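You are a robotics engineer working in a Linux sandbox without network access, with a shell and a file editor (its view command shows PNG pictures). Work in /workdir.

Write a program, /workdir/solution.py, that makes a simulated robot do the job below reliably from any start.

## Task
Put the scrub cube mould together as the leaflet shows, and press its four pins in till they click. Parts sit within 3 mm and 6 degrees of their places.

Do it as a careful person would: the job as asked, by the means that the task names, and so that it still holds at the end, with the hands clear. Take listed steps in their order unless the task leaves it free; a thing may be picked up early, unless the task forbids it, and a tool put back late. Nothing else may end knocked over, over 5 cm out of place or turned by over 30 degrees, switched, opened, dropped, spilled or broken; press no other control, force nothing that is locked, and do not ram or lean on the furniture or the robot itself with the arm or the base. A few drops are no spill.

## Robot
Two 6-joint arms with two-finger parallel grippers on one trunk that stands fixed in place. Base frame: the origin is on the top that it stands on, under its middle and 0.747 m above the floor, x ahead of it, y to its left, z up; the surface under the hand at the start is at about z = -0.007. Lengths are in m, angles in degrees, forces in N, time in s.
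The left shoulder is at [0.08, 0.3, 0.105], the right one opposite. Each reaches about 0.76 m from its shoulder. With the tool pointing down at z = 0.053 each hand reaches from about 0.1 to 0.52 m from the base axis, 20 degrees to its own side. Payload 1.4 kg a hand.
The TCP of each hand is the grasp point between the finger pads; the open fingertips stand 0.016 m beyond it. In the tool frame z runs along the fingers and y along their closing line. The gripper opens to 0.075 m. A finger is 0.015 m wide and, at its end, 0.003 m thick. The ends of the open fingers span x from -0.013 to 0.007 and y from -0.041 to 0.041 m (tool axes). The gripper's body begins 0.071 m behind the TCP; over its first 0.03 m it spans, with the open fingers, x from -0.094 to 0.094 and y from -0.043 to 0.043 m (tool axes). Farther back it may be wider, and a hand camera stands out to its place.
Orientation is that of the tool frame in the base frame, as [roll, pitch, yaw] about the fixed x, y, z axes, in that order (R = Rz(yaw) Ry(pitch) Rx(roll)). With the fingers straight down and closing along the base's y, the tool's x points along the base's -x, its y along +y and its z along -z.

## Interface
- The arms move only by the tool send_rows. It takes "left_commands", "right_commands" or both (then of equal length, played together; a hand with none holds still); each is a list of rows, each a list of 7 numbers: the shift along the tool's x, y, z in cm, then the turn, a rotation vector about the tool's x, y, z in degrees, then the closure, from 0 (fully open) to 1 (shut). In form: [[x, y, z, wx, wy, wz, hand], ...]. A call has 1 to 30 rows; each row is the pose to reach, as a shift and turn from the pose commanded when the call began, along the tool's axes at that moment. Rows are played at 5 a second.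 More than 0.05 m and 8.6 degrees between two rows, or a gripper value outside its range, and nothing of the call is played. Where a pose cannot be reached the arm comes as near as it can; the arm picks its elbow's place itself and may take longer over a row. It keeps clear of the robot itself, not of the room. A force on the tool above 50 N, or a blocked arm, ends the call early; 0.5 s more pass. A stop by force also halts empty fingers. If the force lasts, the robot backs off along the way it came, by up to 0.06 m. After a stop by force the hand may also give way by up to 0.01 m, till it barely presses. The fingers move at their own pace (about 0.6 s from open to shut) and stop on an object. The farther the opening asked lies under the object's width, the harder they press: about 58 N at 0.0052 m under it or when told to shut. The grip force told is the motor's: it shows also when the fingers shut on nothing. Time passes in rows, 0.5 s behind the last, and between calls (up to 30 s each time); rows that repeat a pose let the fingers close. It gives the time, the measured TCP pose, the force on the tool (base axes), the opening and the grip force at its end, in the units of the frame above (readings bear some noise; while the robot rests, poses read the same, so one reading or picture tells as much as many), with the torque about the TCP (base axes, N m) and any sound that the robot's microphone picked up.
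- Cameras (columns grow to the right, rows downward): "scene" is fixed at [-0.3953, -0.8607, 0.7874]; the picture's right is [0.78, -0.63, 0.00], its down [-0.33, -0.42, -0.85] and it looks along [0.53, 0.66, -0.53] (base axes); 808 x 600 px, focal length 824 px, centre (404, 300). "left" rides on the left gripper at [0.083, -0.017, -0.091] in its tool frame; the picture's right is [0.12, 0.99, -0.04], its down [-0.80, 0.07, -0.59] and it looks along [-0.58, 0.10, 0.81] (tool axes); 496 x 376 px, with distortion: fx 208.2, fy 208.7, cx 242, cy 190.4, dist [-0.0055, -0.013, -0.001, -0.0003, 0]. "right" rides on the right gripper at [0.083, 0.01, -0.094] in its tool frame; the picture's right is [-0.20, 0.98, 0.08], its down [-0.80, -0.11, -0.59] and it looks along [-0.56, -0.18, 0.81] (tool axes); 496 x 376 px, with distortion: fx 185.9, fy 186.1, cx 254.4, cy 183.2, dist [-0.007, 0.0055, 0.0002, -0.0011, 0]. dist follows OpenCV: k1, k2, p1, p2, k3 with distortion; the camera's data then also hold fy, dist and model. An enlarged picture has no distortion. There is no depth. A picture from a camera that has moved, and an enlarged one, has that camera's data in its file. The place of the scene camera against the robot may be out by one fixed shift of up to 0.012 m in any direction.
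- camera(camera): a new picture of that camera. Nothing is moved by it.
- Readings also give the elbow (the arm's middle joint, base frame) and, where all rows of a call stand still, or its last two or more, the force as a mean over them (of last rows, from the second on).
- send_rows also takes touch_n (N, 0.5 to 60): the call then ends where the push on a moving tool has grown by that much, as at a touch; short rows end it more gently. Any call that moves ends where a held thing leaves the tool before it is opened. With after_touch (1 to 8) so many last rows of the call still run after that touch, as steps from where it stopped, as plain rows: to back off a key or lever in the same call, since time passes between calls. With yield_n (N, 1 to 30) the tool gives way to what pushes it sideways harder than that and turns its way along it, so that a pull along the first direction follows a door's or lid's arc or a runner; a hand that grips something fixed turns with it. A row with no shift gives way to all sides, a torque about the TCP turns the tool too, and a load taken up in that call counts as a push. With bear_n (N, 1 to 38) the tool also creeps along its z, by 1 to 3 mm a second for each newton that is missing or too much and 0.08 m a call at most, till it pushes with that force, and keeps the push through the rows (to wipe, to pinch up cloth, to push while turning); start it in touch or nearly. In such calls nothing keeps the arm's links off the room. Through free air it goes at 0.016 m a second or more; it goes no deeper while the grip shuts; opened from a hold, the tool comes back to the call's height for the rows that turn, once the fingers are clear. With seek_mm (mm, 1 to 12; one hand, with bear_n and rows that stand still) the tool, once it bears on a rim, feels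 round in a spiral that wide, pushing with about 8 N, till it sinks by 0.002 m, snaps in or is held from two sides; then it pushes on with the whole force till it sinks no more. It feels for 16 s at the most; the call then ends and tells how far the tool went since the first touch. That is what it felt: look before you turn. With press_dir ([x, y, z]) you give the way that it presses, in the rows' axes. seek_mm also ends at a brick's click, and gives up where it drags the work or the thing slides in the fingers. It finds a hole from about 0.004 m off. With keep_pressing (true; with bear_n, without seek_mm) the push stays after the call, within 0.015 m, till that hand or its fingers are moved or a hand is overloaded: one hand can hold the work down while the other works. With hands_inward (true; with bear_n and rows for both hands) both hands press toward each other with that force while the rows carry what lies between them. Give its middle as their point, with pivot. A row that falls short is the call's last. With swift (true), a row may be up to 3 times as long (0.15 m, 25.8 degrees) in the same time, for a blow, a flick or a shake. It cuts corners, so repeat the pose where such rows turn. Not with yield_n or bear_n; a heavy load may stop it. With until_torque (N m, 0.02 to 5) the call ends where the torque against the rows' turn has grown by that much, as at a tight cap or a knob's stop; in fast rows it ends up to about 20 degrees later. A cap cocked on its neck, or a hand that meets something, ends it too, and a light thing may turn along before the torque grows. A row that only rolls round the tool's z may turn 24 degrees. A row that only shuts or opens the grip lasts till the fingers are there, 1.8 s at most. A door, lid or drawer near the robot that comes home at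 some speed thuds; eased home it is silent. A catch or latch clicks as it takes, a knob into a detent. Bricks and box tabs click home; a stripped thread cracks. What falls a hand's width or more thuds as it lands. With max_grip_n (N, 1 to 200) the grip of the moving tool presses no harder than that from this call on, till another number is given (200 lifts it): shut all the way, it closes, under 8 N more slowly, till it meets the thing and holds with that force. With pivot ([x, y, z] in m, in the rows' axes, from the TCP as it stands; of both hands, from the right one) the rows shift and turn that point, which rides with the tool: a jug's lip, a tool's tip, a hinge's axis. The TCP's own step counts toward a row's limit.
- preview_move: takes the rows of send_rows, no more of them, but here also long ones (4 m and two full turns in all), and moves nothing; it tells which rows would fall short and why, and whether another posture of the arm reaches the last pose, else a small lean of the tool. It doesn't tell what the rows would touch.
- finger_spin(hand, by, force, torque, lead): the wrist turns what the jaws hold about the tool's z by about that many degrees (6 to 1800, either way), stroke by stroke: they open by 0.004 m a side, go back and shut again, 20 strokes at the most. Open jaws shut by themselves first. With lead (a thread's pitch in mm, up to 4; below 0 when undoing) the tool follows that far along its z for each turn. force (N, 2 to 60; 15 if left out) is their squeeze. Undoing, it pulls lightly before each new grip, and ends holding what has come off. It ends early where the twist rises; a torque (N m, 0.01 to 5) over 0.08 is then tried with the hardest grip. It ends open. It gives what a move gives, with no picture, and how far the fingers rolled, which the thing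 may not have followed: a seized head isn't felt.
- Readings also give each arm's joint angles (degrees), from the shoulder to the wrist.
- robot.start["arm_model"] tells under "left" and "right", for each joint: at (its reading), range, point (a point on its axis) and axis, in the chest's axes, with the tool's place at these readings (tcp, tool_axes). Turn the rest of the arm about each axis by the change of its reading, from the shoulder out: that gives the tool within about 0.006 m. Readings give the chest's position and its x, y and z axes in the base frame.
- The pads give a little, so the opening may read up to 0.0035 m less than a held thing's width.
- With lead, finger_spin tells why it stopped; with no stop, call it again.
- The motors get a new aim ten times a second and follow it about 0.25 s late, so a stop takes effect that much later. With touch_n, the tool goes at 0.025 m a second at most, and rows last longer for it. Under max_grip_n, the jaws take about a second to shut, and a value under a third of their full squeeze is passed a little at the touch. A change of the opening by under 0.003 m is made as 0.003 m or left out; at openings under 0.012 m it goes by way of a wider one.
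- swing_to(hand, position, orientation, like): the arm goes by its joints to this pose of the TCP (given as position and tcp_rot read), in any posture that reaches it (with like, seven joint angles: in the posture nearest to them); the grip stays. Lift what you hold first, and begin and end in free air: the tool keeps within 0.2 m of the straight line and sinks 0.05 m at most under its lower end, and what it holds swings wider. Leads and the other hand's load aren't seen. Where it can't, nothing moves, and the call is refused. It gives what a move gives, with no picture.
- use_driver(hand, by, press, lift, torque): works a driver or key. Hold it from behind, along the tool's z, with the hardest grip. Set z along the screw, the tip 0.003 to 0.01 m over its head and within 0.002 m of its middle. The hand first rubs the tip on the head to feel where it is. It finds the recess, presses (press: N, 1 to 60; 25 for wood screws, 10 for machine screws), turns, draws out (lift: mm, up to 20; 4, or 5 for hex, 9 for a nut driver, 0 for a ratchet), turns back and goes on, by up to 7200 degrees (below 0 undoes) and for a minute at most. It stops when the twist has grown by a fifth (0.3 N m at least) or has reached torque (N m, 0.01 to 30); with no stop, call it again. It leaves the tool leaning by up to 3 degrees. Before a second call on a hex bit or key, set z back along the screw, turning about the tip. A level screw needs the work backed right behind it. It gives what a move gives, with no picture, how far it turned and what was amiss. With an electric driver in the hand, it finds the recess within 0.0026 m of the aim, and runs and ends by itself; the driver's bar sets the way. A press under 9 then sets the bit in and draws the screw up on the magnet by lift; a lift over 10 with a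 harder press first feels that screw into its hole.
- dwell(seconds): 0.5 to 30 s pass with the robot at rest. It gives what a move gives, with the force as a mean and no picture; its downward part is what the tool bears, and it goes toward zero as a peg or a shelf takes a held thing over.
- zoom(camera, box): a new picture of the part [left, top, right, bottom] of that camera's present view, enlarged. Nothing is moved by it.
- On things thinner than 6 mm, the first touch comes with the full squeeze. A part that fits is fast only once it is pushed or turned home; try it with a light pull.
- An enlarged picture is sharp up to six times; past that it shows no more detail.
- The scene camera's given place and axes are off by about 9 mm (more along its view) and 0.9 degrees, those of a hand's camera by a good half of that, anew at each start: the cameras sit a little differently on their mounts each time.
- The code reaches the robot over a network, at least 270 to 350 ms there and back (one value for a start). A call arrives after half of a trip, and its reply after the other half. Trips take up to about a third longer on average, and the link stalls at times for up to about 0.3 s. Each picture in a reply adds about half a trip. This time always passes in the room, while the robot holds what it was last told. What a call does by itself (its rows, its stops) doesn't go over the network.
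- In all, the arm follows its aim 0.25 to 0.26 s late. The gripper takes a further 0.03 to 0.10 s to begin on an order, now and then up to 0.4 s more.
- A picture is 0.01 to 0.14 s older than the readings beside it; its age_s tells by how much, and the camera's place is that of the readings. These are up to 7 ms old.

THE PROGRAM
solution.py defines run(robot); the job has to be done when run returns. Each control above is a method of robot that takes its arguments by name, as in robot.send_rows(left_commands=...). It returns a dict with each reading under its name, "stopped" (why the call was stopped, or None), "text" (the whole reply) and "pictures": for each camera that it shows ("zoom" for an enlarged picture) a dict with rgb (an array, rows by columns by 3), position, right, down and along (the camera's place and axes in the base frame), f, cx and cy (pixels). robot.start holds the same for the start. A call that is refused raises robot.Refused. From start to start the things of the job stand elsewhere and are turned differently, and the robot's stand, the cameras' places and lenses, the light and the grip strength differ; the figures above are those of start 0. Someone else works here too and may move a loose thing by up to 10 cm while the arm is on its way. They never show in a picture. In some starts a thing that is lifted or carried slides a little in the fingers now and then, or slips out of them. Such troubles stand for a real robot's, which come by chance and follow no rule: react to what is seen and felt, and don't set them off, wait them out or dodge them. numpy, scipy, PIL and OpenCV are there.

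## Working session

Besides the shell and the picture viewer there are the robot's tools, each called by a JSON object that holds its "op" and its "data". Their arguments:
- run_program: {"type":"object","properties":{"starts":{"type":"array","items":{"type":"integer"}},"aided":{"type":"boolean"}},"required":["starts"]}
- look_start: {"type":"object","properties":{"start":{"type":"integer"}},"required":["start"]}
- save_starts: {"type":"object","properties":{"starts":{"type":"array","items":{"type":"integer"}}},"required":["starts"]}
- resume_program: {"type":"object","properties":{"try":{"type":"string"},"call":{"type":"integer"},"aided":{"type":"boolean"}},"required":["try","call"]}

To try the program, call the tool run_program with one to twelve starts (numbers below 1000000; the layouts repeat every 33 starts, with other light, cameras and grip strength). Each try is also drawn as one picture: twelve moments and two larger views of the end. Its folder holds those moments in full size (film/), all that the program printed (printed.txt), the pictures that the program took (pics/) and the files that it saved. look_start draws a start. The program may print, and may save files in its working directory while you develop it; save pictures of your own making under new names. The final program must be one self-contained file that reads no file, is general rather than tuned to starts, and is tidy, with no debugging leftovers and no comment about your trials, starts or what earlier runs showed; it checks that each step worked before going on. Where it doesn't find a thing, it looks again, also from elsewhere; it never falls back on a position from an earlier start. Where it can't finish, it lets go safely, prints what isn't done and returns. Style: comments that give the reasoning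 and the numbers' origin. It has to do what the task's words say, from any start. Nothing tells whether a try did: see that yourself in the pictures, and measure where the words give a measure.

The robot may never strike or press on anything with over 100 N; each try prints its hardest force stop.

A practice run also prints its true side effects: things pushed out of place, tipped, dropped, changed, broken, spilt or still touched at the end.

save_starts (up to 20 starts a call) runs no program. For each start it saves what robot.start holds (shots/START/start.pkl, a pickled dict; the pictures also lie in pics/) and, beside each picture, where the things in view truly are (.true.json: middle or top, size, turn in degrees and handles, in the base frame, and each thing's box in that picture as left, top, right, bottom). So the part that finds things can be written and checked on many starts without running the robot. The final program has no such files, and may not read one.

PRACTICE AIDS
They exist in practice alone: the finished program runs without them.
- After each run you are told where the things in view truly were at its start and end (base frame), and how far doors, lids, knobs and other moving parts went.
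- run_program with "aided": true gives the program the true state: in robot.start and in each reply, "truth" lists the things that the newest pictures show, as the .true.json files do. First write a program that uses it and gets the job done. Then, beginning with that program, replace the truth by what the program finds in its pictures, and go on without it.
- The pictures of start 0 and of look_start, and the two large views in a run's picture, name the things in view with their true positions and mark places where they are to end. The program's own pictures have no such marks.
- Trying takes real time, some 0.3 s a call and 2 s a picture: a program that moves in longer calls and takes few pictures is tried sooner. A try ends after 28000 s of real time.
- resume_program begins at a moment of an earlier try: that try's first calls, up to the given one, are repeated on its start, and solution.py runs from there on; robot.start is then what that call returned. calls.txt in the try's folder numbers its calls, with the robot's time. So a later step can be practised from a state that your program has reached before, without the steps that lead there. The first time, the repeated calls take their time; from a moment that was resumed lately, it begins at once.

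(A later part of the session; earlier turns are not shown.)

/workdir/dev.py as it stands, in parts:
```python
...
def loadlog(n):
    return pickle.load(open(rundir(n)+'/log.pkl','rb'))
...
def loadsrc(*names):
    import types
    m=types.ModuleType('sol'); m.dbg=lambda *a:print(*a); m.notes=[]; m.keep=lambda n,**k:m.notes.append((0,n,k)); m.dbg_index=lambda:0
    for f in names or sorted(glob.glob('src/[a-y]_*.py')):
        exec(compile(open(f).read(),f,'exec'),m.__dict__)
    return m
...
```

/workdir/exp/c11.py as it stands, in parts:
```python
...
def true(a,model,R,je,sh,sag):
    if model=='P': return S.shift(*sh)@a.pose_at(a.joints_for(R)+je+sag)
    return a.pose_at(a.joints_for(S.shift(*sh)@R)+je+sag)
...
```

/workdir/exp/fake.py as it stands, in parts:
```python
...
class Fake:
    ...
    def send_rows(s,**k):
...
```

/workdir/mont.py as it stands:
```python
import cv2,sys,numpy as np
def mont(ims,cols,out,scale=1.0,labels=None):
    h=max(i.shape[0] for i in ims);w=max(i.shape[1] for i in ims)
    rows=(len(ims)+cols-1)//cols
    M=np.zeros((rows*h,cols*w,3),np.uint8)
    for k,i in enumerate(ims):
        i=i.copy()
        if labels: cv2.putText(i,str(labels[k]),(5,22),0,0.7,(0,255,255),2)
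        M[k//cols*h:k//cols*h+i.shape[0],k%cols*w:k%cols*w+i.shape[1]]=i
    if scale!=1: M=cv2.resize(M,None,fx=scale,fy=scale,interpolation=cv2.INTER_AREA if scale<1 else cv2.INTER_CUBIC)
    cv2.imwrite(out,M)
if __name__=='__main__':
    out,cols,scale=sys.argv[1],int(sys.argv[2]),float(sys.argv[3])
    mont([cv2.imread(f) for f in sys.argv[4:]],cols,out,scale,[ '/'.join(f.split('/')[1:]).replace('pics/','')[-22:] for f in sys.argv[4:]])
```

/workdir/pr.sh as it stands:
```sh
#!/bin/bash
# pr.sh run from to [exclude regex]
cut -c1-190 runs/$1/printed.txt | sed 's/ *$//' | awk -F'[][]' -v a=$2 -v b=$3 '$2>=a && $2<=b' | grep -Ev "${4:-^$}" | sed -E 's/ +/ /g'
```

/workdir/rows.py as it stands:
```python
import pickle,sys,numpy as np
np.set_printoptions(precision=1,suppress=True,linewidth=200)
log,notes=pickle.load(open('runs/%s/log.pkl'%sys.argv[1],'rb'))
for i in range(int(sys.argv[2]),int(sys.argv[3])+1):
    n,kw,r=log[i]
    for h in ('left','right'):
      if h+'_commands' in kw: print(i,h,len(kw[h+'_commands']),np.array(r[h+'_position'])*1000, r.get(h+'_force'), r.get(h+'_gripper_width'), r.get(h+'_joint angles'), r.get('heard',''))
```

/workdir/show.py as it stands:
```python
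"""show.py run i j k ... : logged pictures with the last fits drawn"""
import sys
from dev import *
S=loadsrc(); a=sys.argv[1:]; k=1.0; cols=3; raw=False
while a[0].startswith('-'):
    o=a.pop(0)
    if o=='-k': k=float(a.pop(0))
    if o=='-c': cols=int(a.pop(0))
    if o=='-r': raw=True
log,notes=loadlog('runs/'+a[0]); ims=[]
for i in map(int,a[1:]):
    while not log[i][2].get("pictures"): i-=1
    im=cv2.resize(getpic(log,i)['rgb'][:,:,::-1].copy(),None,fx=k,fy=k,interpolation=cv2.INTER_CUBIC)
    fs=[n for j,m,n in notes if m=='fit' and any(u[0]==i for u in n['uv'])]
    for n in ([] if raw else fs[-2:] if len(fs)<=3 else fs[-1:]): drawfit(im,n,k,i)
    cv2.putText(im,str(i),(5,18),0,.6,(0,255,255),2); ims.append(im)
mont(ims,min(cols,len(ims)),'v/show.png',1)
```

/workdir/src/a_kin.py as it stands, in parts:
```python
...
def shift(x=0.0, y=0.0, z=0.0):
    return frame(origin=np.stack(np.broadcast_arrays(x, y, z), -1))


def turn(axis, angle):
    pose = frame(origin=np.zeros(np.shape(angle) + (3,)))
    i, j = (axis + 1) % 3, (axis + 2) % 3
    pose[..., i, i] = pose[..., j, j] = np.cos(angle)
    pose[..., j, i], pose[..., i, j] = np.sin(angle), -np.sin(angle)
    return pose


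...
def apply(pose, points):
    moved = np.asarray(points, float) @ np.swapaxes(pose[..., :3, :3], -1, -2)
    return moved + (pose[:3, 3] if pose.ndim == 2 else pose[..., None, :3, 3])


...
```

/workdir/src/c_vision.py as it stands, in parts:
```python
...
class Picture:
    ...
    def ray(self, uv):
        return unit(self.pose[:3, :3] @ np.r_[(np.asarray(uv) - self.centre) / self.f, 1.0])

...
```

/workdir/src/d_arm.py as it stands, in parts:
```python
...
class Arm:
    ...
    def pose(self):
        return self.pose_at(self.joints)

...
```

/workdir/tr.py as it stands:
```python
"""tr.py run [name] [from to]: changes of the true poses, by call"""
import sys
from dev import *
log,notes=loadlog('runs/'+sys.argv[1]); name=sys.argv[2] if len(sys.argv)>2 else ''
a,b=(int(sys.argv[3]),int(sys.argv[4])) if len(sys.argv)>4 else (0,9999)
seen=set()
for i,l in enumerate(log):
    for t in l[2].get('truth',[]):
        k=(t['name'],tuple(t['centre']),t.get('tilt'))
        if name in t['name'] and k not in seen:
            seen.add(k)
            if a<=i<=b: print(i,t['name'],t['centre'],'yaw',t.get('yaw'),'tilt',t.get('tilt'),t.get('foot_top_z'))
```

View /workdir/v/r1.png

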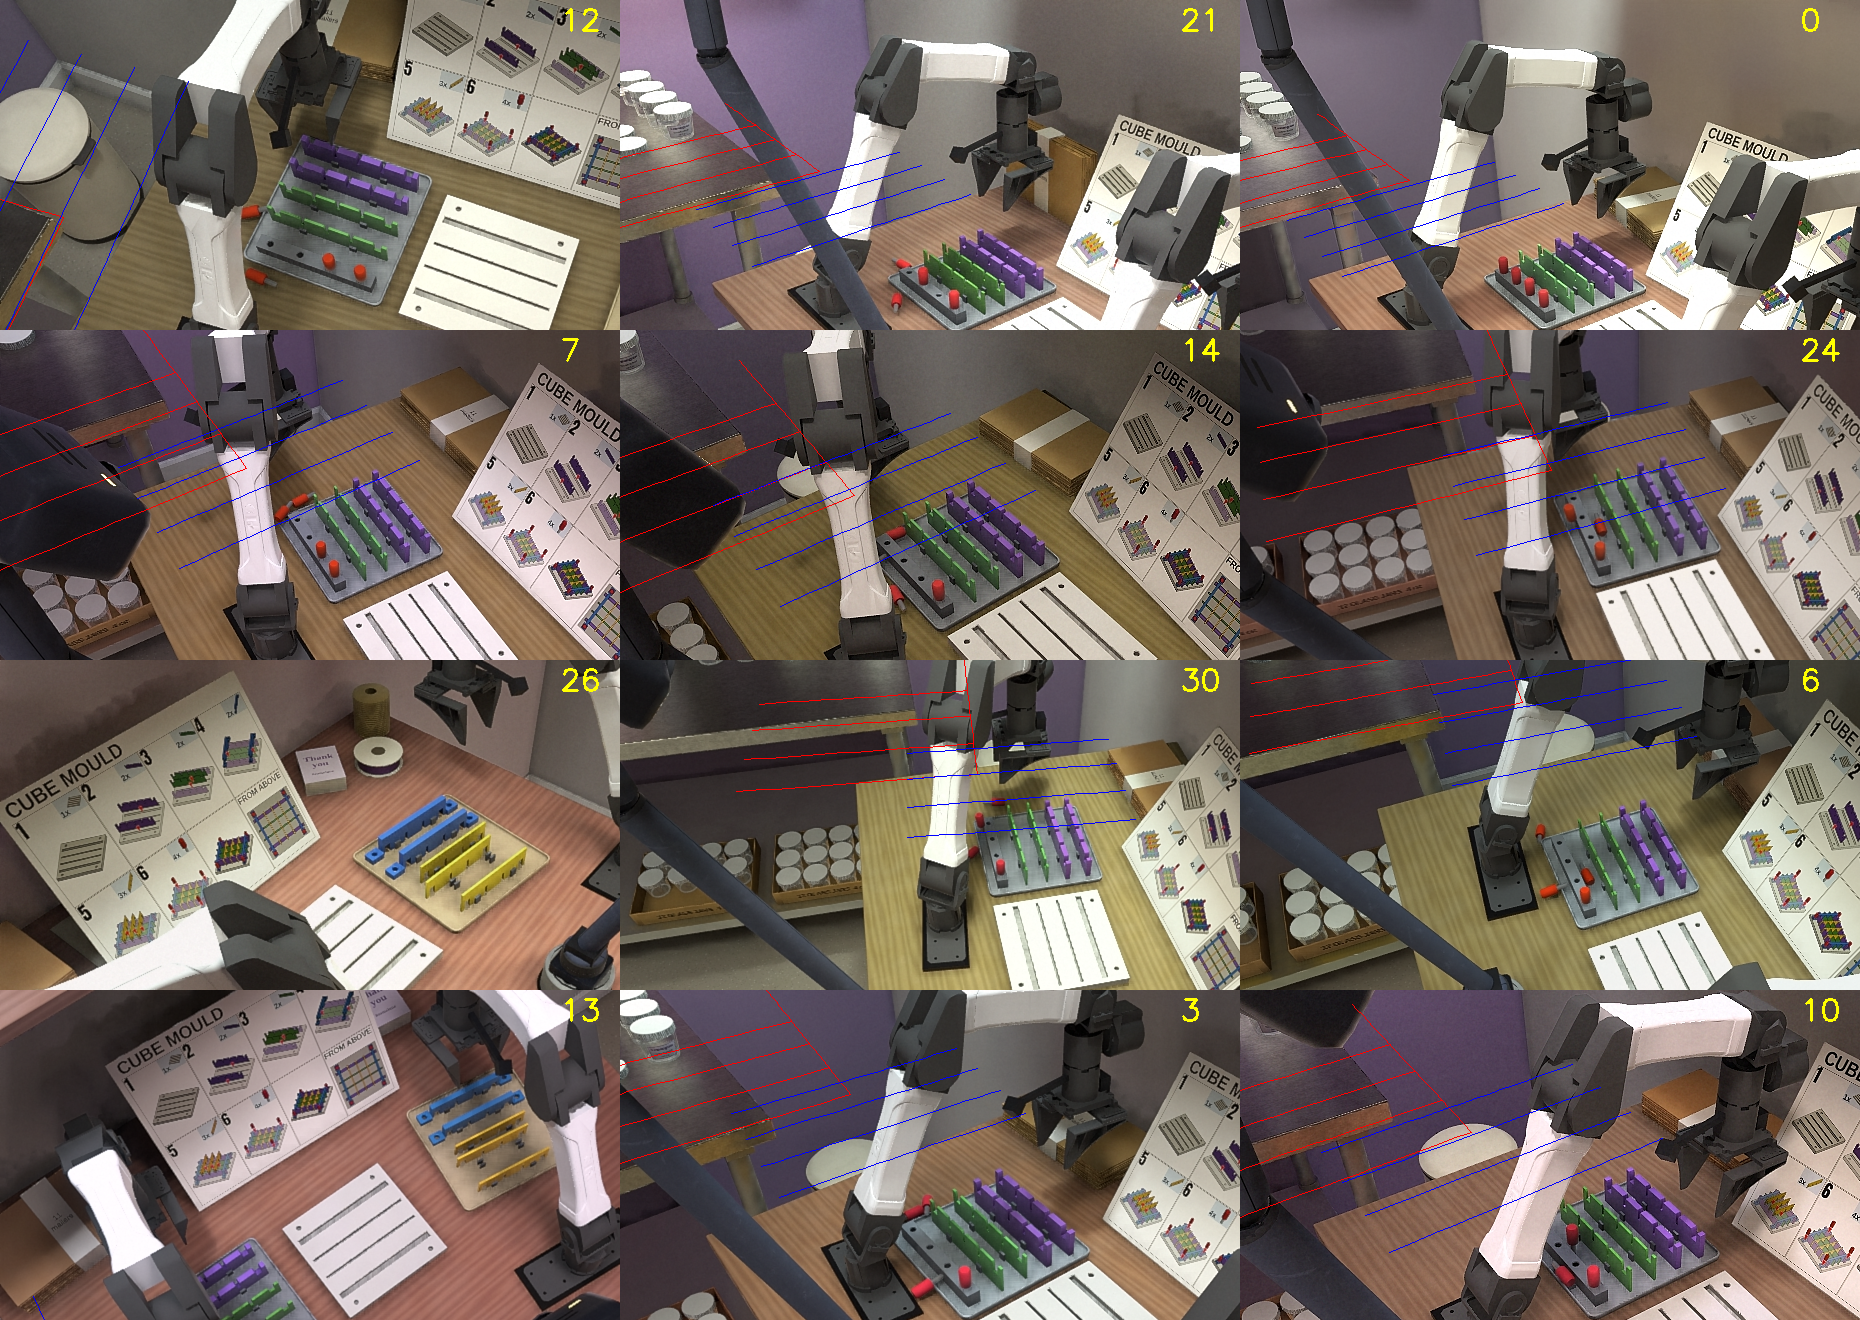

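```bash
cd /workdir && cat > exp/r2.py <<'E'
import sys,pickle,json; sys.path.insert(0,'.')
from dev import *
S=loadsrc()
C={12:(57,215),21:(773-620,190),0:(1378-1240,190),7:(163,402-330),14:(745-620,437-330),24:(1465-1240,385-330),30:(916-620,710-660),6:(1444-1240,712-660),3:(774-620,1127-990),10:(1390-1240,1104-990)}
for s,uv in C.items():
    st=pickle.load(open(f'shots/{s}/start.pkl','rb'))
    p=S.Picture(st['pictures']['scene'])
    t=[x for x in json.load(open(f'shots/{s}/pics/000_scene.true.json')) if x['name']=='mould side tray'][0]
    T=S.shift(*t['centre'][:2])@S.turn(2,t['yaw']*S.DEG)
    out=[]
    for z in (0.15,0.17):
        r=p.ray(np.array(uv,float)); e=p.pose[:3,3]; q=e+r*(z-e[2])/r[2]
        out+= [q[:2].round(3), S.apply(S.inv(T),q)[:2].round(3)]
    print(s,t['centre'][:2],t['yaw'],*out)
E
python3 exp/r2.py
```

```text
Traceback (most recent call last):
  File "/workdir/exp/r2.py", line 8, in <module>
    t=[x for x in json.load(open(f'shots/{s}/pics/000_scene.true.json')) if x['name']=='mould side tray'][0]
                                                                            ~^^^^^^^^
TypeError: string indices must be integers, not 'str'
```

```bash
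cd /workdir && sed -i "s/true.json')) if/true.json'))['things'] if/" exp/r2.py && python3 exp/r2.py
```

```text
12 [0.324, 0.23] -94.0 [0.161 0.54 ] [-0.298 -0.185] [0.155 0.527] [-0.285 -0.19 ]
21 [0.289, 0.222] -90.0 [0.057 0.508] [-0.286 -0.232] [0.043 0.466] [-0.244 -0.246]
0 [0.303, 0.24] -92.0 [0.096 0.528] [-0.28  -0.217] [0.081 0.484] [-0.236 -0.231]
7 [0.287, 0.429] -91.0 [0.109 0.763] [-0.331 -0.184] [0.104 0.735] [-0.303 -0.188]
14 [0.293, 0.463] -87.0 [0.08  0.768] [-0.315 -0.197] [0.074 0.737] [-0.285 -0.205]
24 [0.298, 0.471] -90.0 [0.075 0.825] [-0.354 -0.223] [0.073 0.794] [-0.323 -0.225]
30 [0.255, 0.478] -84.0 [0.043 0.767] [-0.309 -0.181] [0.046 0.734] [-0.276 -0.181]
6 [0.254, 0.239] -85.0 [0.023 0.544] [-0.324 -0.203] [0.025 0.515] [-0.295 -0.204]
3 [0.257, 0.272] -84.0 [0.023 0.504] [-0.255 -0.209] [0.018 0.472] [-0.224 -0.217]
10 [0.31, 0.382] -90.0 [0.092 0.664] [-0.282 -0.218] [0.084 0.633] [-0.251 -0.226]
```

```bash
cd /workdir && python3 tr.py 027_start30 "side tray" 300 700; python3 tr.py 027_start30 "pin" 400 450 | head -50; python3 rows.py 027_start30 404 430
```

```text
416 mould side tray [0.301, 0.477, 0.005] yaw -84.0 tilt 0 [-0.01, 0.019]
465 mould side tray [0.3, 0.477, 0.005] yaw -84.0 tilt 0 [-0.01, 0.019]
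528 mould side tray [0.302, 0.481, 0.005] yaw -85.0 tilt 0 [-0.01, 0.019]
530 mould side tray [0.303, 0.483, 0.005] yaw -86.0 tilt 0 [-0.01, 0.019]
535 mould side tray [0.309, 0.5, 0.005] yaw -88.0 tilt 0 [-0.01, 0.019]
539 mould side tray [0.311, 0.506, 0.005] yaw -89.0 tilt 0 [-0.01, 0.019]
544 mould side tray [0.313, 0.512, 0.005] yaw -91.0 tilt 0 [-0.01, 0.019]
571 mould side tray [0.313, 0.513, 0.005] yaw -91.0 tilt 0 [-0.01, 0.019]
572 mould side tray [0.313, 0.514, 0.005] yaw -91.0 tilt 0 [-0.01, 0.019]
591 mould side tray [0.314, 0.515, 0.005] yaw -91.0 tilt 0 [-0.01, 0.019]
413 locking pin [0.114, 0.471, -0.001] yaw 136.0 tilt 90 [-0.014, 0.011]
416 locking pin [0.168, 0.537, 0.003] yaw -89.0 tilt 101 [-0.012, 0.018]
416 locking pin [0.122, 0.464, -0.001] yaw 106.0 tilt 90 [-0.013, 0.012]
417 locking pin [0.128, 0.458, 0.049] yaw 108.0 tilt 88 [0.036, 0.062]
419 locking pin [0.243, 0.48, 0.058] yaw 101.0 tilt 86 [0.044, 0.073]
421 locking pin [0.244, 0.48, 0.028] yaw 101.0 tilt 86 [0.014, 0.042]
423 locking pin [0.244, 0.48, 0.028] yaw 103.0 tilt 85 [0.014, 0.043]
424 locking pin [0.232, 0.482, 0.017] yaw 55.0 tilt 130 [-0.009, 0.043]
405 left 7 [ 93.4 465.7  65.2] [0.4, 0.8, 1.2] 0.024 [-76.8, -40.3, 0.0, 145.2, 54.7, 78.3, -64.3] 
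407 left 4 [ 91.  474.8  33.3] [-0.7, -0.2, 1.0] 0.024 [-78.2, -36.1, 0.0, 150.9, 45.4, 78.3, -65.0] 
409 left 1 [ 90.9 471.3  30.9] [-1.0, 3.1, 0.7] 0.024 [-78.1, -36.7, 0.0, 151.6, 45.5, 78.2, -65.0] 
410 left 1 [ 92.5 471.3  31.9] [1.7, 3.8, 0.7] 0.024 [-77.4, -37.2, 0.0, 151.6, 45.6, 78.5, -64.6] 
411 left 1 [ 92.  470.9  32.4] [0.5, 2.0, 1.4] 0.024 [-77.5, -37.8, 0.0, 151.8, 45.7, 78.5, -64.8] 
412 left 1 [ 92.2 468.9  31.7] [-0.5, 2.0, 0.8] 0.024 [-77.3, -38.1, 0.0, 152.1, 45.9, 78.5, -64.6] 
413 left 6 [ 90.3 468.6  16.8] [-1.3, 0.3, 2.1] 0.024 [-77.9, -36.9, 0.0, 155.0, 42.1, 78.5, -65.2] 
414 left 1 [ 89.9 469.   15.8] [-1.5, -5.5, 2.8] 0.024 [-77.8, -35.9, 0.0, 154.7, 42.0, 78.6, -64.5] 
415 left 1 [ 90.3 469.4  16. ] [-0.4, -3.6, 4.3] 0.0243 [-77.7, -35.1, 0.0, 154.3, 42.2, 78.7, -64.5] 
416 left 3 [ 88.4 470.7  16.1] [-0.8, -1.6, 0.9] 0.007 [-77.6, -34.8, 0.0, 154.2, 41.9, 79.6, -64.4] 
417 left 7 [ 94.4 464.4  65.2] [-2.4, 2.1, -2.2] 0.007 [-75.7, -39.6, 0.0, 144.7, 55.1, 79.2, -63.2] 
419 left 10 [212.9 489.4  70.9] [-0.3, 1.0, 0.2] 0.007 [-53.5, -14.4, 0.0, 129.1, 49.1, 74.9, -50.4] 
421 left 4 [213.1 489.6  40.4] [-2.2, 0.0, 7.4] 0.007 [-53.5, -12.2, 0.0, 134.7, 41.5, 74.9, -50.4] 
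422 left 7 [212.4 488.9  38. ] [-4.5, -1.5, 23.7] 0.007 [-53.5, -12.8, 0.0, 135.8, 40.3, 75.0, -50.0] 
423 left 1 [212.7 489.4  40.9] [0.4, 1.3, 1.6] 0.007 [-53.7, -13.2, 0.0, 135.5, 40.7, 74.8, -50.1] 
424 left 3 [213.2 489.9  40.9] [-0.8, 0.2, 0.8] 0.0179 [-53.6, -13.2, 0.0, 135.5, 40.5, 75.0, -50.1] 
425 left 7 [213.6 488.6  88.6] [0.8, 2.3, -2.5] 0.0179 [-53.3, -15.7, 0.0, 126.2, 52.5, 75.0, -49.9] 
426 left 10 [254.9 486.7  58.9] [-2.5, -1.1, -0.4] 0.0288 [-32.5, 28.8, 0.0, 92.5, 80.6, 101.2, -28.1] 
428 left 4 [245.7 487.4  22.3] [3.6, 2.0, -1.5] 0.0288 [-30.4, 28.3, 0.0, 102.5, 70.1, 104.8, -35.8] 
```

```bash
cd /workdir && python3 - <<'E'
from dev import *
log,notes=loadlog('runs/027_start30')
for i,l in enumerate(log):
    if 380<=i<=417:
        print(i,l[0],[(t['name'][6:],t['centre'],t['tilt']) for t in l[2].get('truth',[]) if 'side tray' in t['name'] or ('pin' in t['name'] and 0.5<t['centre'][1]<0.6)])
E
python3 show.py -c 3 027_start30 388 398 402 404 406 408
```

```text
380 zoom [('g pin', [0.143, 0.538, 0.024], 7), ('side tray', [0.255, 0.478, 0.005], 0)]
381 dwell [('g pin', [0.143, 0.538, 0.024], 7), ('side tray', [0.255, 0.478, 0.005], 0)]
382 send_rows [('g pin', [0.143, 0.538, 0.024], 7), ('side tray', [0.255, 0.478, 0.005], 0)]
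383 send_rows [('g pin', [0.143, 0.538, 0.024], 7), ('side tray', [0.255, 0.478, 0.005], 0)]
384 send_rows [('g pin', [0.143, 0.538, 0.024], 7), ('side tray', [0.255, 0.478, 0.005], 0)]
385 send_rows [('g pin', [0.143, 0.538, 0.024], 7)]
386 zoom [('g pin', [0.143, 0.538, 0.024], 7)]
387 send_rows [('g pin', [0.143, 0.538, 0.024], 7), ('side tray', [0.255, 0.478, 0.005], 0)]
388 send_rows [('g pin', [0.143, 0.538, 0.024], 7), ('side tray', [0.255, 0.478, 0.005], 0)]
389 send_rows [('g pin', [0.143, 0.538, 0.024], 7), ('side tray', [0.255, 0.478, 0.005], 0)]
390 zoom [('g pin', [0.143, 0.538, 0.024], 7), ('side tray', [0.255, 0.478, 0.005], 0)]
391 send_rows [('g pin', [0.143, 0.538, 0.024], 7), ('side tray', [0.255, 0.478, 0.005], 0)]
392 send_rows [('g pin', [0.143, 0.538, 0.024], 7), ('side tray', [0.255, 0.478, 0.005], 0)]
393 zoom [('g pin', [0.143, 0.538, 0.024], 7), ('side tray', [0.255, 0.478, 0.005], 0)]
394 send_rows [('g pin', [0.143, 0.538, 0.024], 7), ('side tray', [0.255, 0.478, 0.005], 0)]
395 send_rows [('g pin', [0.143, 0.538, 0.024], 7), ('side tray', [0.255, 0.478, 0.005], 0)]
396 zoom [('g pin', [0.143, 0.538, 0.024], 7), ('side tray', [0.255, 0.478, 0.005], 0)]
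397 send_rows [('g pin', [0.143, 0.538, 0.024], 7), ('side tray', [0.255, 0.478, 0.005], 0)]
398 zoom [('g pin', [0.143, 0.538, 0.024], 7), ('side tray', [0.255, 0.478, 0.005], 0)]
399 send_rows [('g pin', [0.143, 0.538, 0.024], 7), ('side tray', [0.255, 0.478, 0.005], 0)]
400 zoom [('g pin', [0.143, 0.538, 0.024], 7), ('side tray', [0.255, 0.478, 0.005], 0)]
401 send_rows [('g pin', [0.143, 0.538, 0.024], 7), ('side tray', [0.255, 0.478, 0.005], 0)]
402 zoom [('g pin', [0.143, 0.538, 0.024], 7), ('side tray', [0.255, 0.478, 0.005], 0)]
403 send_rows [('g pin', [0.143, 0.538, 0.024], 7), ('side tray', [0.255, 0.478, 0.005], 0)]
404 zoom [('g pin', [0.143, 0.538, 0.024], 7), ('side tray', [0.255, 0.478, 0.005], 0)]
405 send_rows [('g pin', [0.143, 0.538, 0.024], 7), ('side tray', [0.255, 0.478, 0.005], 0)]
406 zoom [('g pin', [0.143, 0.538, 0.024], 7), ('side tray', [0.255, 0.478, 0.005], 0)]
407 send_rows [('g pin', [0.143, 0.538, 0.024], 7), ('side tray', [0.255, 0.478, 0.005], 0)]
408 zoom [('g pin', [0.143, 0.538, 0.024], 7), ('side tray', [0.255, 0.478, 0.005], 0)]
409 send_rows [('g pin', [0.143, 0.538, 0.024], 7), ('side tray', [0.255, 0.478, 0.005], 0)]
410 send_rows [('g pin', [0.143, 0.538, 0.024], 7), ('side tray', [0.255, 0.478, 0.005], 0)]
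411 send_rows [('g pin', [0.143, 0.538, 0.024], 7), ('side tray', [0.255, 0.478, 0.005], 0)]
412 send_rows [('g pin', [0.143, 0.538, 0.024], 7), ('side tray', [0.255, 0.478, 0.005], 0)]
413 send_rows [('g pin', [0.143, 0.538, 0.024], 7), ('side tray', [0.255, 0.478, 0.005], 0)]
414 send_rows [('g pin', [0.143, 0.538, 0.024], 7), ('side tray', [0.255, 0.478, 0.005], 0)]
415 send_rows [('g pin', [0.143, 0.538, 0.024], 7), ('side tray', [0.255, 0.478, 0.005], 0)]
416 send_rows [('g pin', [0.168, 0.537, 0.003], 101), ('side tray', [0.301, 0.477, 0.005], 0)]
417 send_rows [('g pin', [0.168, 0.537, 0.003], 101), ('side tray', [0.301, 0.477, 0.005], 0)]
```

View /workdir/v/show.png

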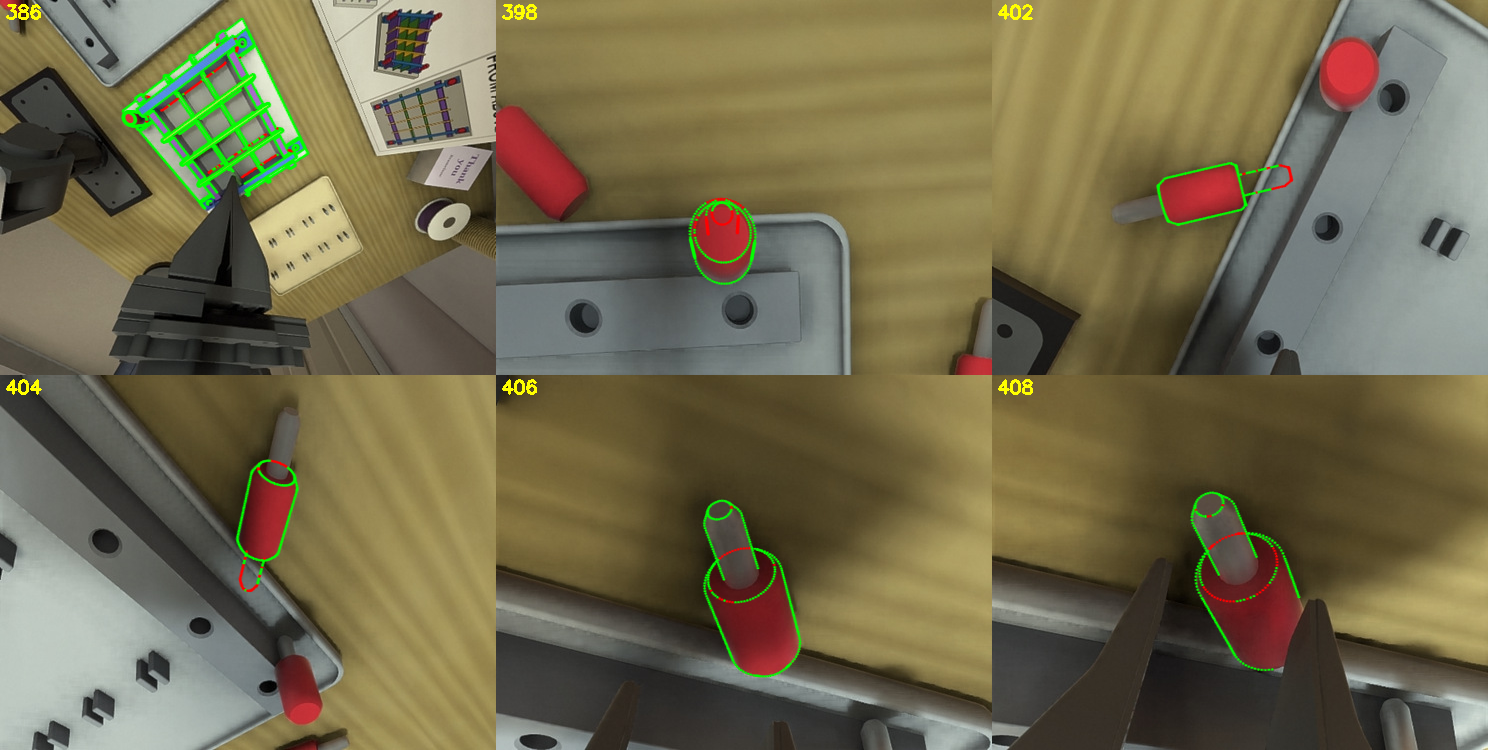

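```bash
cd /workdir && python3 rows.py 027_start30 525 546; python3 show.py -r -c 3 027_start30 527 529 537 541 546 555 >/dev/null; cat src/z_log.py | head -50
cat > solution.py <<'E'
def run(robot):
    def say(r): print(r['time_s'], r['left_gripper_width'], r['left_grip_force'], r['left_position'], [(t['name'][6:],t['centre'],t['yaw'],t['tilt']) for t in r.get('truth',[]) if 'side tray' in t['name'] or ('pin' in t['name'] and 0.44<t['centre'][1]<0.6)])
    say(robot.start)
    for n in (3,8,200):
        say(robot.send_rows(left_commands=[[0,0,0,0,0,0,1]]*3, max_grip_n=n))
E
```

```text
526 left 20 [181.8 517.2  68.6] [0.3, -0.7, 0.0] 0.017 [-53.3, -38.6, 0.0, 153.2, 23.0, 88.6, -54.9] 
528 left 4 [179.6 536.7  45.9] [-0.7, -4.5, 0.2] 0.017 [-57.8, -32.5, 0.0, 157.0, 12.2, 85.6, -58.7] 
530 left 1 [181.9 538.5  46.4] [-3.0, -3.4, 1.8] 0.017 [-56.3, -31.6, 0.0, 156.9, 10.9, 88.1, -57.0] 
531 left 1 [181.8 538.5  46.4] [-0.9, -0.5, 2.0] 0.017 [-56.3, -31.6, 0.0, 156.9, 10.9, 88.0, -57.0] 
532 left 1 [181.8 538.5  46.4] [-1.6, -0.8, 2.1] 0.017 [-56.3, -31.6, 0.0, 156.9, 10.9, 88.0, -57.0] 
533 left 1 [181.8 538.5  46.4] [-1.8, -0.7, 2.4] 0.017 [-56.3, -31.6, 0.0, 156.9, 10.9, 88.0, -57.0] 
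534 left 1 [181.8 538.5  46.4] [-1.1, -1.2, 1.1] 0.017 [-56.3, -31.6, 0.0, 156.9, 10.9, 88.0, -57.0] 
535 left 7 [186.8 559.8  46.2] [-0.6, -2.8, 7.6] 0.0166 [-58.2, -27.3, 0.0, 157.7, 1.9, 87.0, -58.6] 
536 left 3 [178.6 535.   39. ] [-2.0, -2.6, -3.1] 0.017 [-56.6, -30.8, 0.0, 157.2, 11.6, 87.8, -57.4] 
538 left 1 [178.9 536.5  38.7] [-2.3, -5.5, -3.7] 0.017 [-53.7, -28.7, 0.0, 156.0, 11.7, 92.9, -53.8] 
539 left 8 [180.3 553.6  31. ] [0.2, -2.4, 0.8] 0.017 [-56.1, -23.9, 0.0, 157.0, 4.0, 91.7, -55.7] 
540 left 2 [179.5 537.1  36.6] [-0.3, 0.9, -1.8] 0.017 [-53.6, -27.3, 0.0, 155.3, 12.1, 93.1, -53.5] 
542 left 1 [180.5 540.7  36.6] [-2.1, -0.4, -4.4] 0.017 [-48.9, -21.2, 0.0, 151.0, 14.5, 102.5, -47.1] 
543 left 1 [180.1 540.   33.8] [-1.4, -1.6, 0.4] 0.017 [-48.4, -19.3, 0.0, 149.8, 15.7, 103.6, -45.7] 
544 left 8 [181.5 557.3  27.9] [-1.9, -2.1, 5.0] 0.017 [-50.5, -15.9, 0.0, 150.6, 8.8, 103.2, -47.8] 
545 left 2 [179.2 539.2  29.7] [1.6, 0.0, -4.9] 0.017 [-48.3, -18.6, 0.0, 150.2, 15.2, 103.9, -45.3] 


import pickle as _pickle, time as _time
class _Logged:
    def __init__(self, robot):
        self._r = robot; self.start = robot.start; self.Refused = robot.Refused
        self.log = [('start', {}, self._strip(robot.start))]
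        self.notes = []
    def _strip(self, r):
        o = dict(r)
        o['pictures'] = {k: {a: (b if a != 'rgb' else cv2.imencode('.jpg', b[:, :, ::-1], [cv2.IMWRITE_JPEG_QUALITY, 93, cv2.IMWRITE_JPEG_SAMPLING_FACTOR, cv2.IMWRITE_JPEG_SAMPLING_FACTOR_444])[1].tobytes()) for a, b in v.items()} for k, v in r.get('pictures', {}).items()}
        return o
    def __getattr__(self, name):
        f = getattr(self._r, name)
        def g(**kw):
            try:
                r = f(**kw)
            except Exception as e:
                self.log.append((name, kw, {'refused': str(e)})); raise
            self.log.append((name, kw, self._strip(r)))
            return r
        return g
_run = run
_L = None
def dbg(*a):
    print('[%d]' % (len(_L.log) - 1), *a)
def dbg_index():
    return len(_L.log) - 1
def keep(name, **kw):
    import copy
    _L.notes.append((len(_L.log) - 1, name, copy.deepcopy(kw)))
def run(robot):
    global _L
    np.set_printoptions(precision=2, suppress=True, linewidth=200)
    L = _L = _Logged(robot); t0 = _time.time(); c0 = _time.process_time()
    try:
        _run(L)
    except BaseException:
        import traceback; print('CRASH', traceback.format_exc())
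    finally:
        _pickle.dump((L.log, L.notes), open('log.pkl', 'wb'))
        print('wall %.0f cpu %.0f calls %d' % (_time.time() - t0, _time.process_time() - c0, len(L.log)))
        print(' ' * 3000)
def save_state(job):
    keep("state", job={k: ([(p.shape.name, p.pose) for p in v] if k in ("built", "loose", "taken") else {s: p.pose for s, p in v.items()} if k == "trays" else v) for k, v in job.__dict__.items() if k not in ("arms", "shapes", "move")},
         move=job.move and (job.move.part.shape.name, job.move.part.pose, job.move.goal),
         arms=[{k: (v.name if k == "held" and v else v) for k, v in a.__dict__.items() if k not in ("robot", "lens", "reply", "full_view")} for a in job.arms])
```

{"op": "resume_program", "data": {"try": "027_start30", "call": 415, "aided": true}}

```text
start 30: the program ran to its end; ended at 973 s after 3 calls; force stops 0; side effects: mould pin2 is still touched; picture: runs/028_start30/film.png
truly, at the start (base frame, m): side wall middle [0.301, 0.483, 0.018], turned -84.0 degrees; side wall middle [0.343, 0.487, 0.018], turned 96.0 degrees; long divider middle [0.215, 0.474, 0.018], turned -84.0 degrees; long divider middle [0.258, 0.479, 0.018], turned -84.0 degrees; end wall middle [0.346, -0.053, 0.013], turned 97.0 degrees; end wall middle [0.394, -0.047, 0.013], turned 97.0 degrees; cross divider middle [0.218, -0.068, 0.013], turned 97.0 degrees; cross divider middle [0.276, -0.059, 0.013], turned 93.0 degrees; cross divider middle [0.303, -0.058, 0.013], turned 97.0 degrees; locking pin middle [0.143, 0.538, 0.024], turned -48.0 degrees; locking pin middle [0.177, 0.635, -0.001], turned -93.0 degrees; locking pin middle [0.113, 0.471, -0.001], turned 136.0 degrees; locking pin middle [0.175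, 0.395, 0.024], turned -84.0 degrees; mould side tray middle [0.255, 0.478, 0.005], turned -84.0 degrees; ribbon reel middle [0.615, -0.162, 0.004], turned -58.0 degrees; mould end tray middle [0.307, -0.057, 0.0], turned -83.0 degrees
truly, at the end (base frame, m): side wall middle [0.207, 0.217, 0.021], turned 96.0 degrees; side wall middle [0.332, 0.23, 0.021], turned -84.0 degrees; long divider middle [0.289, 0.226, 0.021], turned 96.0 degrees; long divider middle [0.249, 0.221, 0.021], turned 96.0 degrees; end wall middle [0.261, 0.306, 0.026], turned -174.0 degrees; end wall middle [0.278, 0.141, 0.026], turned -174.0 degrees; cross divider middle [0.265, 0.263, 0.026], turned -174.0 degrees; cross divider middle [0.27, 0.223, 0.026], turned -174.0 degrees; cross divider middle [0.274, 0.184, 0.026], turned -174.0 degrees; locking pin middle [0.134, 0.539, 0.003], turned -94.0 degrees; locking pin middle [0.177, 0.635, -0.001], turned -93.0 degrees; locking pin middle [0.124, 0.464, -0.001], turned 108.0 degrees; locking pin middle [0.173, 0.297, 0.025], turned -49.0 degrees; mould side tray middle [0.268, 0.478, 0.005], turned -85.0 degrees; mould base middle [0.269, 0.224, -0.001], turned -84.0 degrees
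967.5 0.0243 1.2 [0.0904, 0.4692, 0.0162] [('g pin', [0.143, 0.538, 0.024], -48.0, 7), ('g pin', [0.114, 0.471, -0.001], 136.0, 90), ('side tray', [0.255, 0.478, 0.005], -84.0, 0)]
969.9 0.0077 2.1 [0.0899, 0.4703, 0.0158] [('g pin', [0.134, 0.539, 0.003], -94.0, 101), ('g pin', [0.123, 0.464, -0.001], 108.0, 90), ('side tray', [0.268, 0.478, 0.005], -85.0, 0)]
971.3 0.007 42.9 [0.0901, 0.4703, 0.0157] [('g pin', [0.134, 0.539, 0.003], -94.0, 101), ('g pin', [0.124, 0.464, -0.001], 108.0, 90), ('side tray', [0.268, 0.478, 0.005], -85.0, 0)]
972.6 0.007 43.5 [0.0901, 0.4703, 0.0157] [('g pin', [0.134, 0.539, 0.003], -94.0, 101), ('g pin', [0.124, 0.464, -0.001], 108.0, 90), ('side tray', [0.268, 0.478, 0.005], -85.0, 0)]
```

```bash
cd /workdir && python3 - <<'E'
from dev import *
log,notes=loadlog('runs/027_start30')
print(log[0][2]['arm_model']['left']['range'])
for i in (526,528,530,535,539): print(i,[l for l in log[i][2]['text'].split('\n') if not l.startswith(('left_','right_','chest','time'))])
E
./pr.sh 027_start24 0 200 | grep -E "MOVE|gripped"; python3 tr.py 027_start24 pin 0 200; cat exp/h2.py
```

```text
[[-148.0, 173.0], [-88.0, 118.0], [0.0, 0.0], [2.0, 175.0], [-88.0, 88.0], [2.0, 178.0], [-118.0, 118.0]]
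526 ["left joints allow a turn about the tool's z of: [60.0, -190.0]"]
528 ["left joints allow a turn about the tool's z of: [50.0, -190.0]"]
530 ["left joints allow a turn about the tool's z of: [60.0, -190.0]"]
535 ["left joints allow a turn about the tool's z of: [60.0, -190.0]"]
539 ["left joints allow a turn about the tool's z of: [60.0, -190.0]"]
[46] MOVE side wall left -0.0 [336.45 475.01 1.35] lean 0 w 10 [0. 0.] [ -0. -66.46 -10.5 ] [-0. -0. -1.]
[53] gripped 10.1 [-1.7 -0.3 -0.8 0.17 -0.39 0.04]
[76] MOVE side wall left -0.0 [381.92 475.18 1.99] lean 0 w 10 [0. 0.] [ 0. 66.46 -10.5 ] [-0. -0.01 -1. ]
[82] gripped 10.200000000000001 [ 0.05 -0.78 -0.99 0.1 -0.23 -0.18]
[102] MOVE long divider left -0.0 [290.68 475.21 1.54] lean 0 w 4 [0. 0.] [ 0. -21.1 -10.5] [-0. 0. -1.]
[111] gripped 3.5999999999999996 [-0.31 -0.32 -2.14 -0.09 0.19 0.04]
[133] MOVE long divider left -0.0 [244.74 474.9 1.25] lean 0 w 4 [0. 0.] [ 0. 21.1 -10.5] [-0. 0. -1.]
[140] gripped 3.5999999999999996 [-0.28 -0.53 -0.93 0.15 -0.1 0.12]
[164] MOVE end wall left -1.9 [315.89 -84.52 2.28] lean 20 w 10 [0. 0.] [-87.56 0. 0. ] [-0.34 0. -0.94]
[174] gripped 9.9 [-0.46 -1.19 0.12 -0.34 -0.15 0.1 ]
[192] MOVE end wall left -1.7 [365.82 -86.65 1.55] lean 30 w 10 [0. 0.] [87.56 0. 0. ] [-0.5 0. -0.87]
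[200] gripped 9.9 [ 0.1 -0.07 1.68 -0.25 -0.28 -0.2 ]
0 locking pin [0.234, 0.487, 0.014] yaw -5.0 tilt 90 [0.001, 0.026]
0 locking pin [0.187, 0.5, 0.034] yaw -102.0 tilt 8 [0.006, 0.062]
0 locking pin [0.131, 0.494, 0.008] yaw -33.0 tilt 90 [-0.004, 0.021]
0 locking pin [0.206, 0.393, 0.035] yaw -90.0 tilt 0 [0.008, 0.062]
82 locking pin [0.187, 0.5, 0.034] yaw -101.0 tilt 9 [0.006, 0.062]
83 locking pin [0.186, 0.5, 0.034] yaw -101.0 tilt 10 [0.006, 0.062]
111 locking pin [0.165, 0.514, 0.014] yaw -154.0 tilt 97 [-0.001, 0.028]
111 locking pin [0.102, 0.503, 0.009] yaw 154.0 tilt 90 [-0.002, 0.019]
112 locking pin [0.166, 0.512, 0.012] yaw 180.0 tilt 100 [-0.003, 0.028]
112 locking pin [0.127, 0.697, -0.726] yaw -64.0 tilt 74 [-0.746, -0.706]
113 locking pin [0.128, 0.688, -0.731] yaw -25.0 tilt 88 [-0.742, -0.721]
114 locking pin [0.129, 0.681, -0.731] yaw 101.0 tilt 90 [-0.745, -0.718]
140 locking pin [0.166, 0.513, 0.012] yaw 180.0 tilt 100 [-0.003, 0.028]
"""which sphere is nearest to which box at a call"""
import sys; sys.path.insert(0,'.')
from dev import *
S=loadsrc(); MM=S.MM; np.set_printoptions(precision=1,suppress=True)
def jobat(log,notes,call):
    st=[n for j,m,n in notes if m=='state' and j<=call][-1]
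    job=S.Job(Replay(log)); job.__dict__.update(st['job']); sc=job.unit/MM
    job.shapes={'pin':S.pin_shape(sc),**{n:S.plate_shape(n,sc) for n in S.PLATES}}; sh=dict(job.shapes,base=S.base_shape(sc))
    job.trays={s:S.Part(S.tray_shape(sc,s),p) for s,p in ({1:job.tray[0][1]} if getattr(job,'tray',0) else job.trays).items()}; job.tray_homes=job.tray_homes or {s:p.pose[:3,3] for s,p in job.trays.items()}
    for k in('built','loose','taken'): setattr(job,k,[S.Part(sh[n],p) for n,p in getattr(job,k)])
    j=call
    while 'left_position' not in log[j][2]: j-=1
    for a,d in zip(job.arms,st['arms']):
        a.__dict__.update(d); a.held=a.held and sh[a.held]; a.read(log[j][2])
    return job
if __name__=='__main__':
  for arg in sys.argv[1:]:
    run,call,h=arg.split(':'); log,notes=loadlog('runs/'+run); job=jobat(log,notes,int(call)); a=job.arms[h=='r']
    c,r=S.arm_spheres(a,a.joints[None],a.width); c=c[0]; out=[]
    for bi,(pose,lo,hi) in enumerate(job.boxes(a)):
        loc=S.apply(S.inv(pose),c); be=np.maximum(lo-loc,loc-hi); d=S.norm(np.maximum(be,0))+np.minimum(be.max(1),0)-r; d[:5]=1; k=d.argmin()
        out.append((d[k],lo,hi,S.apply(S.inv(a.pose),c[k])))
    print(arg,'force',a.force,'table',job.table/MM,'joints',a.joints/S.DEG)
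    for d,lo,hi,p in sorted(out,key=lambda o:o[0])[:4]: print('  %.1f'%(d/MM),np.array(lo)/MM,np.array(hi)/MM,'tool',p/MM)
```

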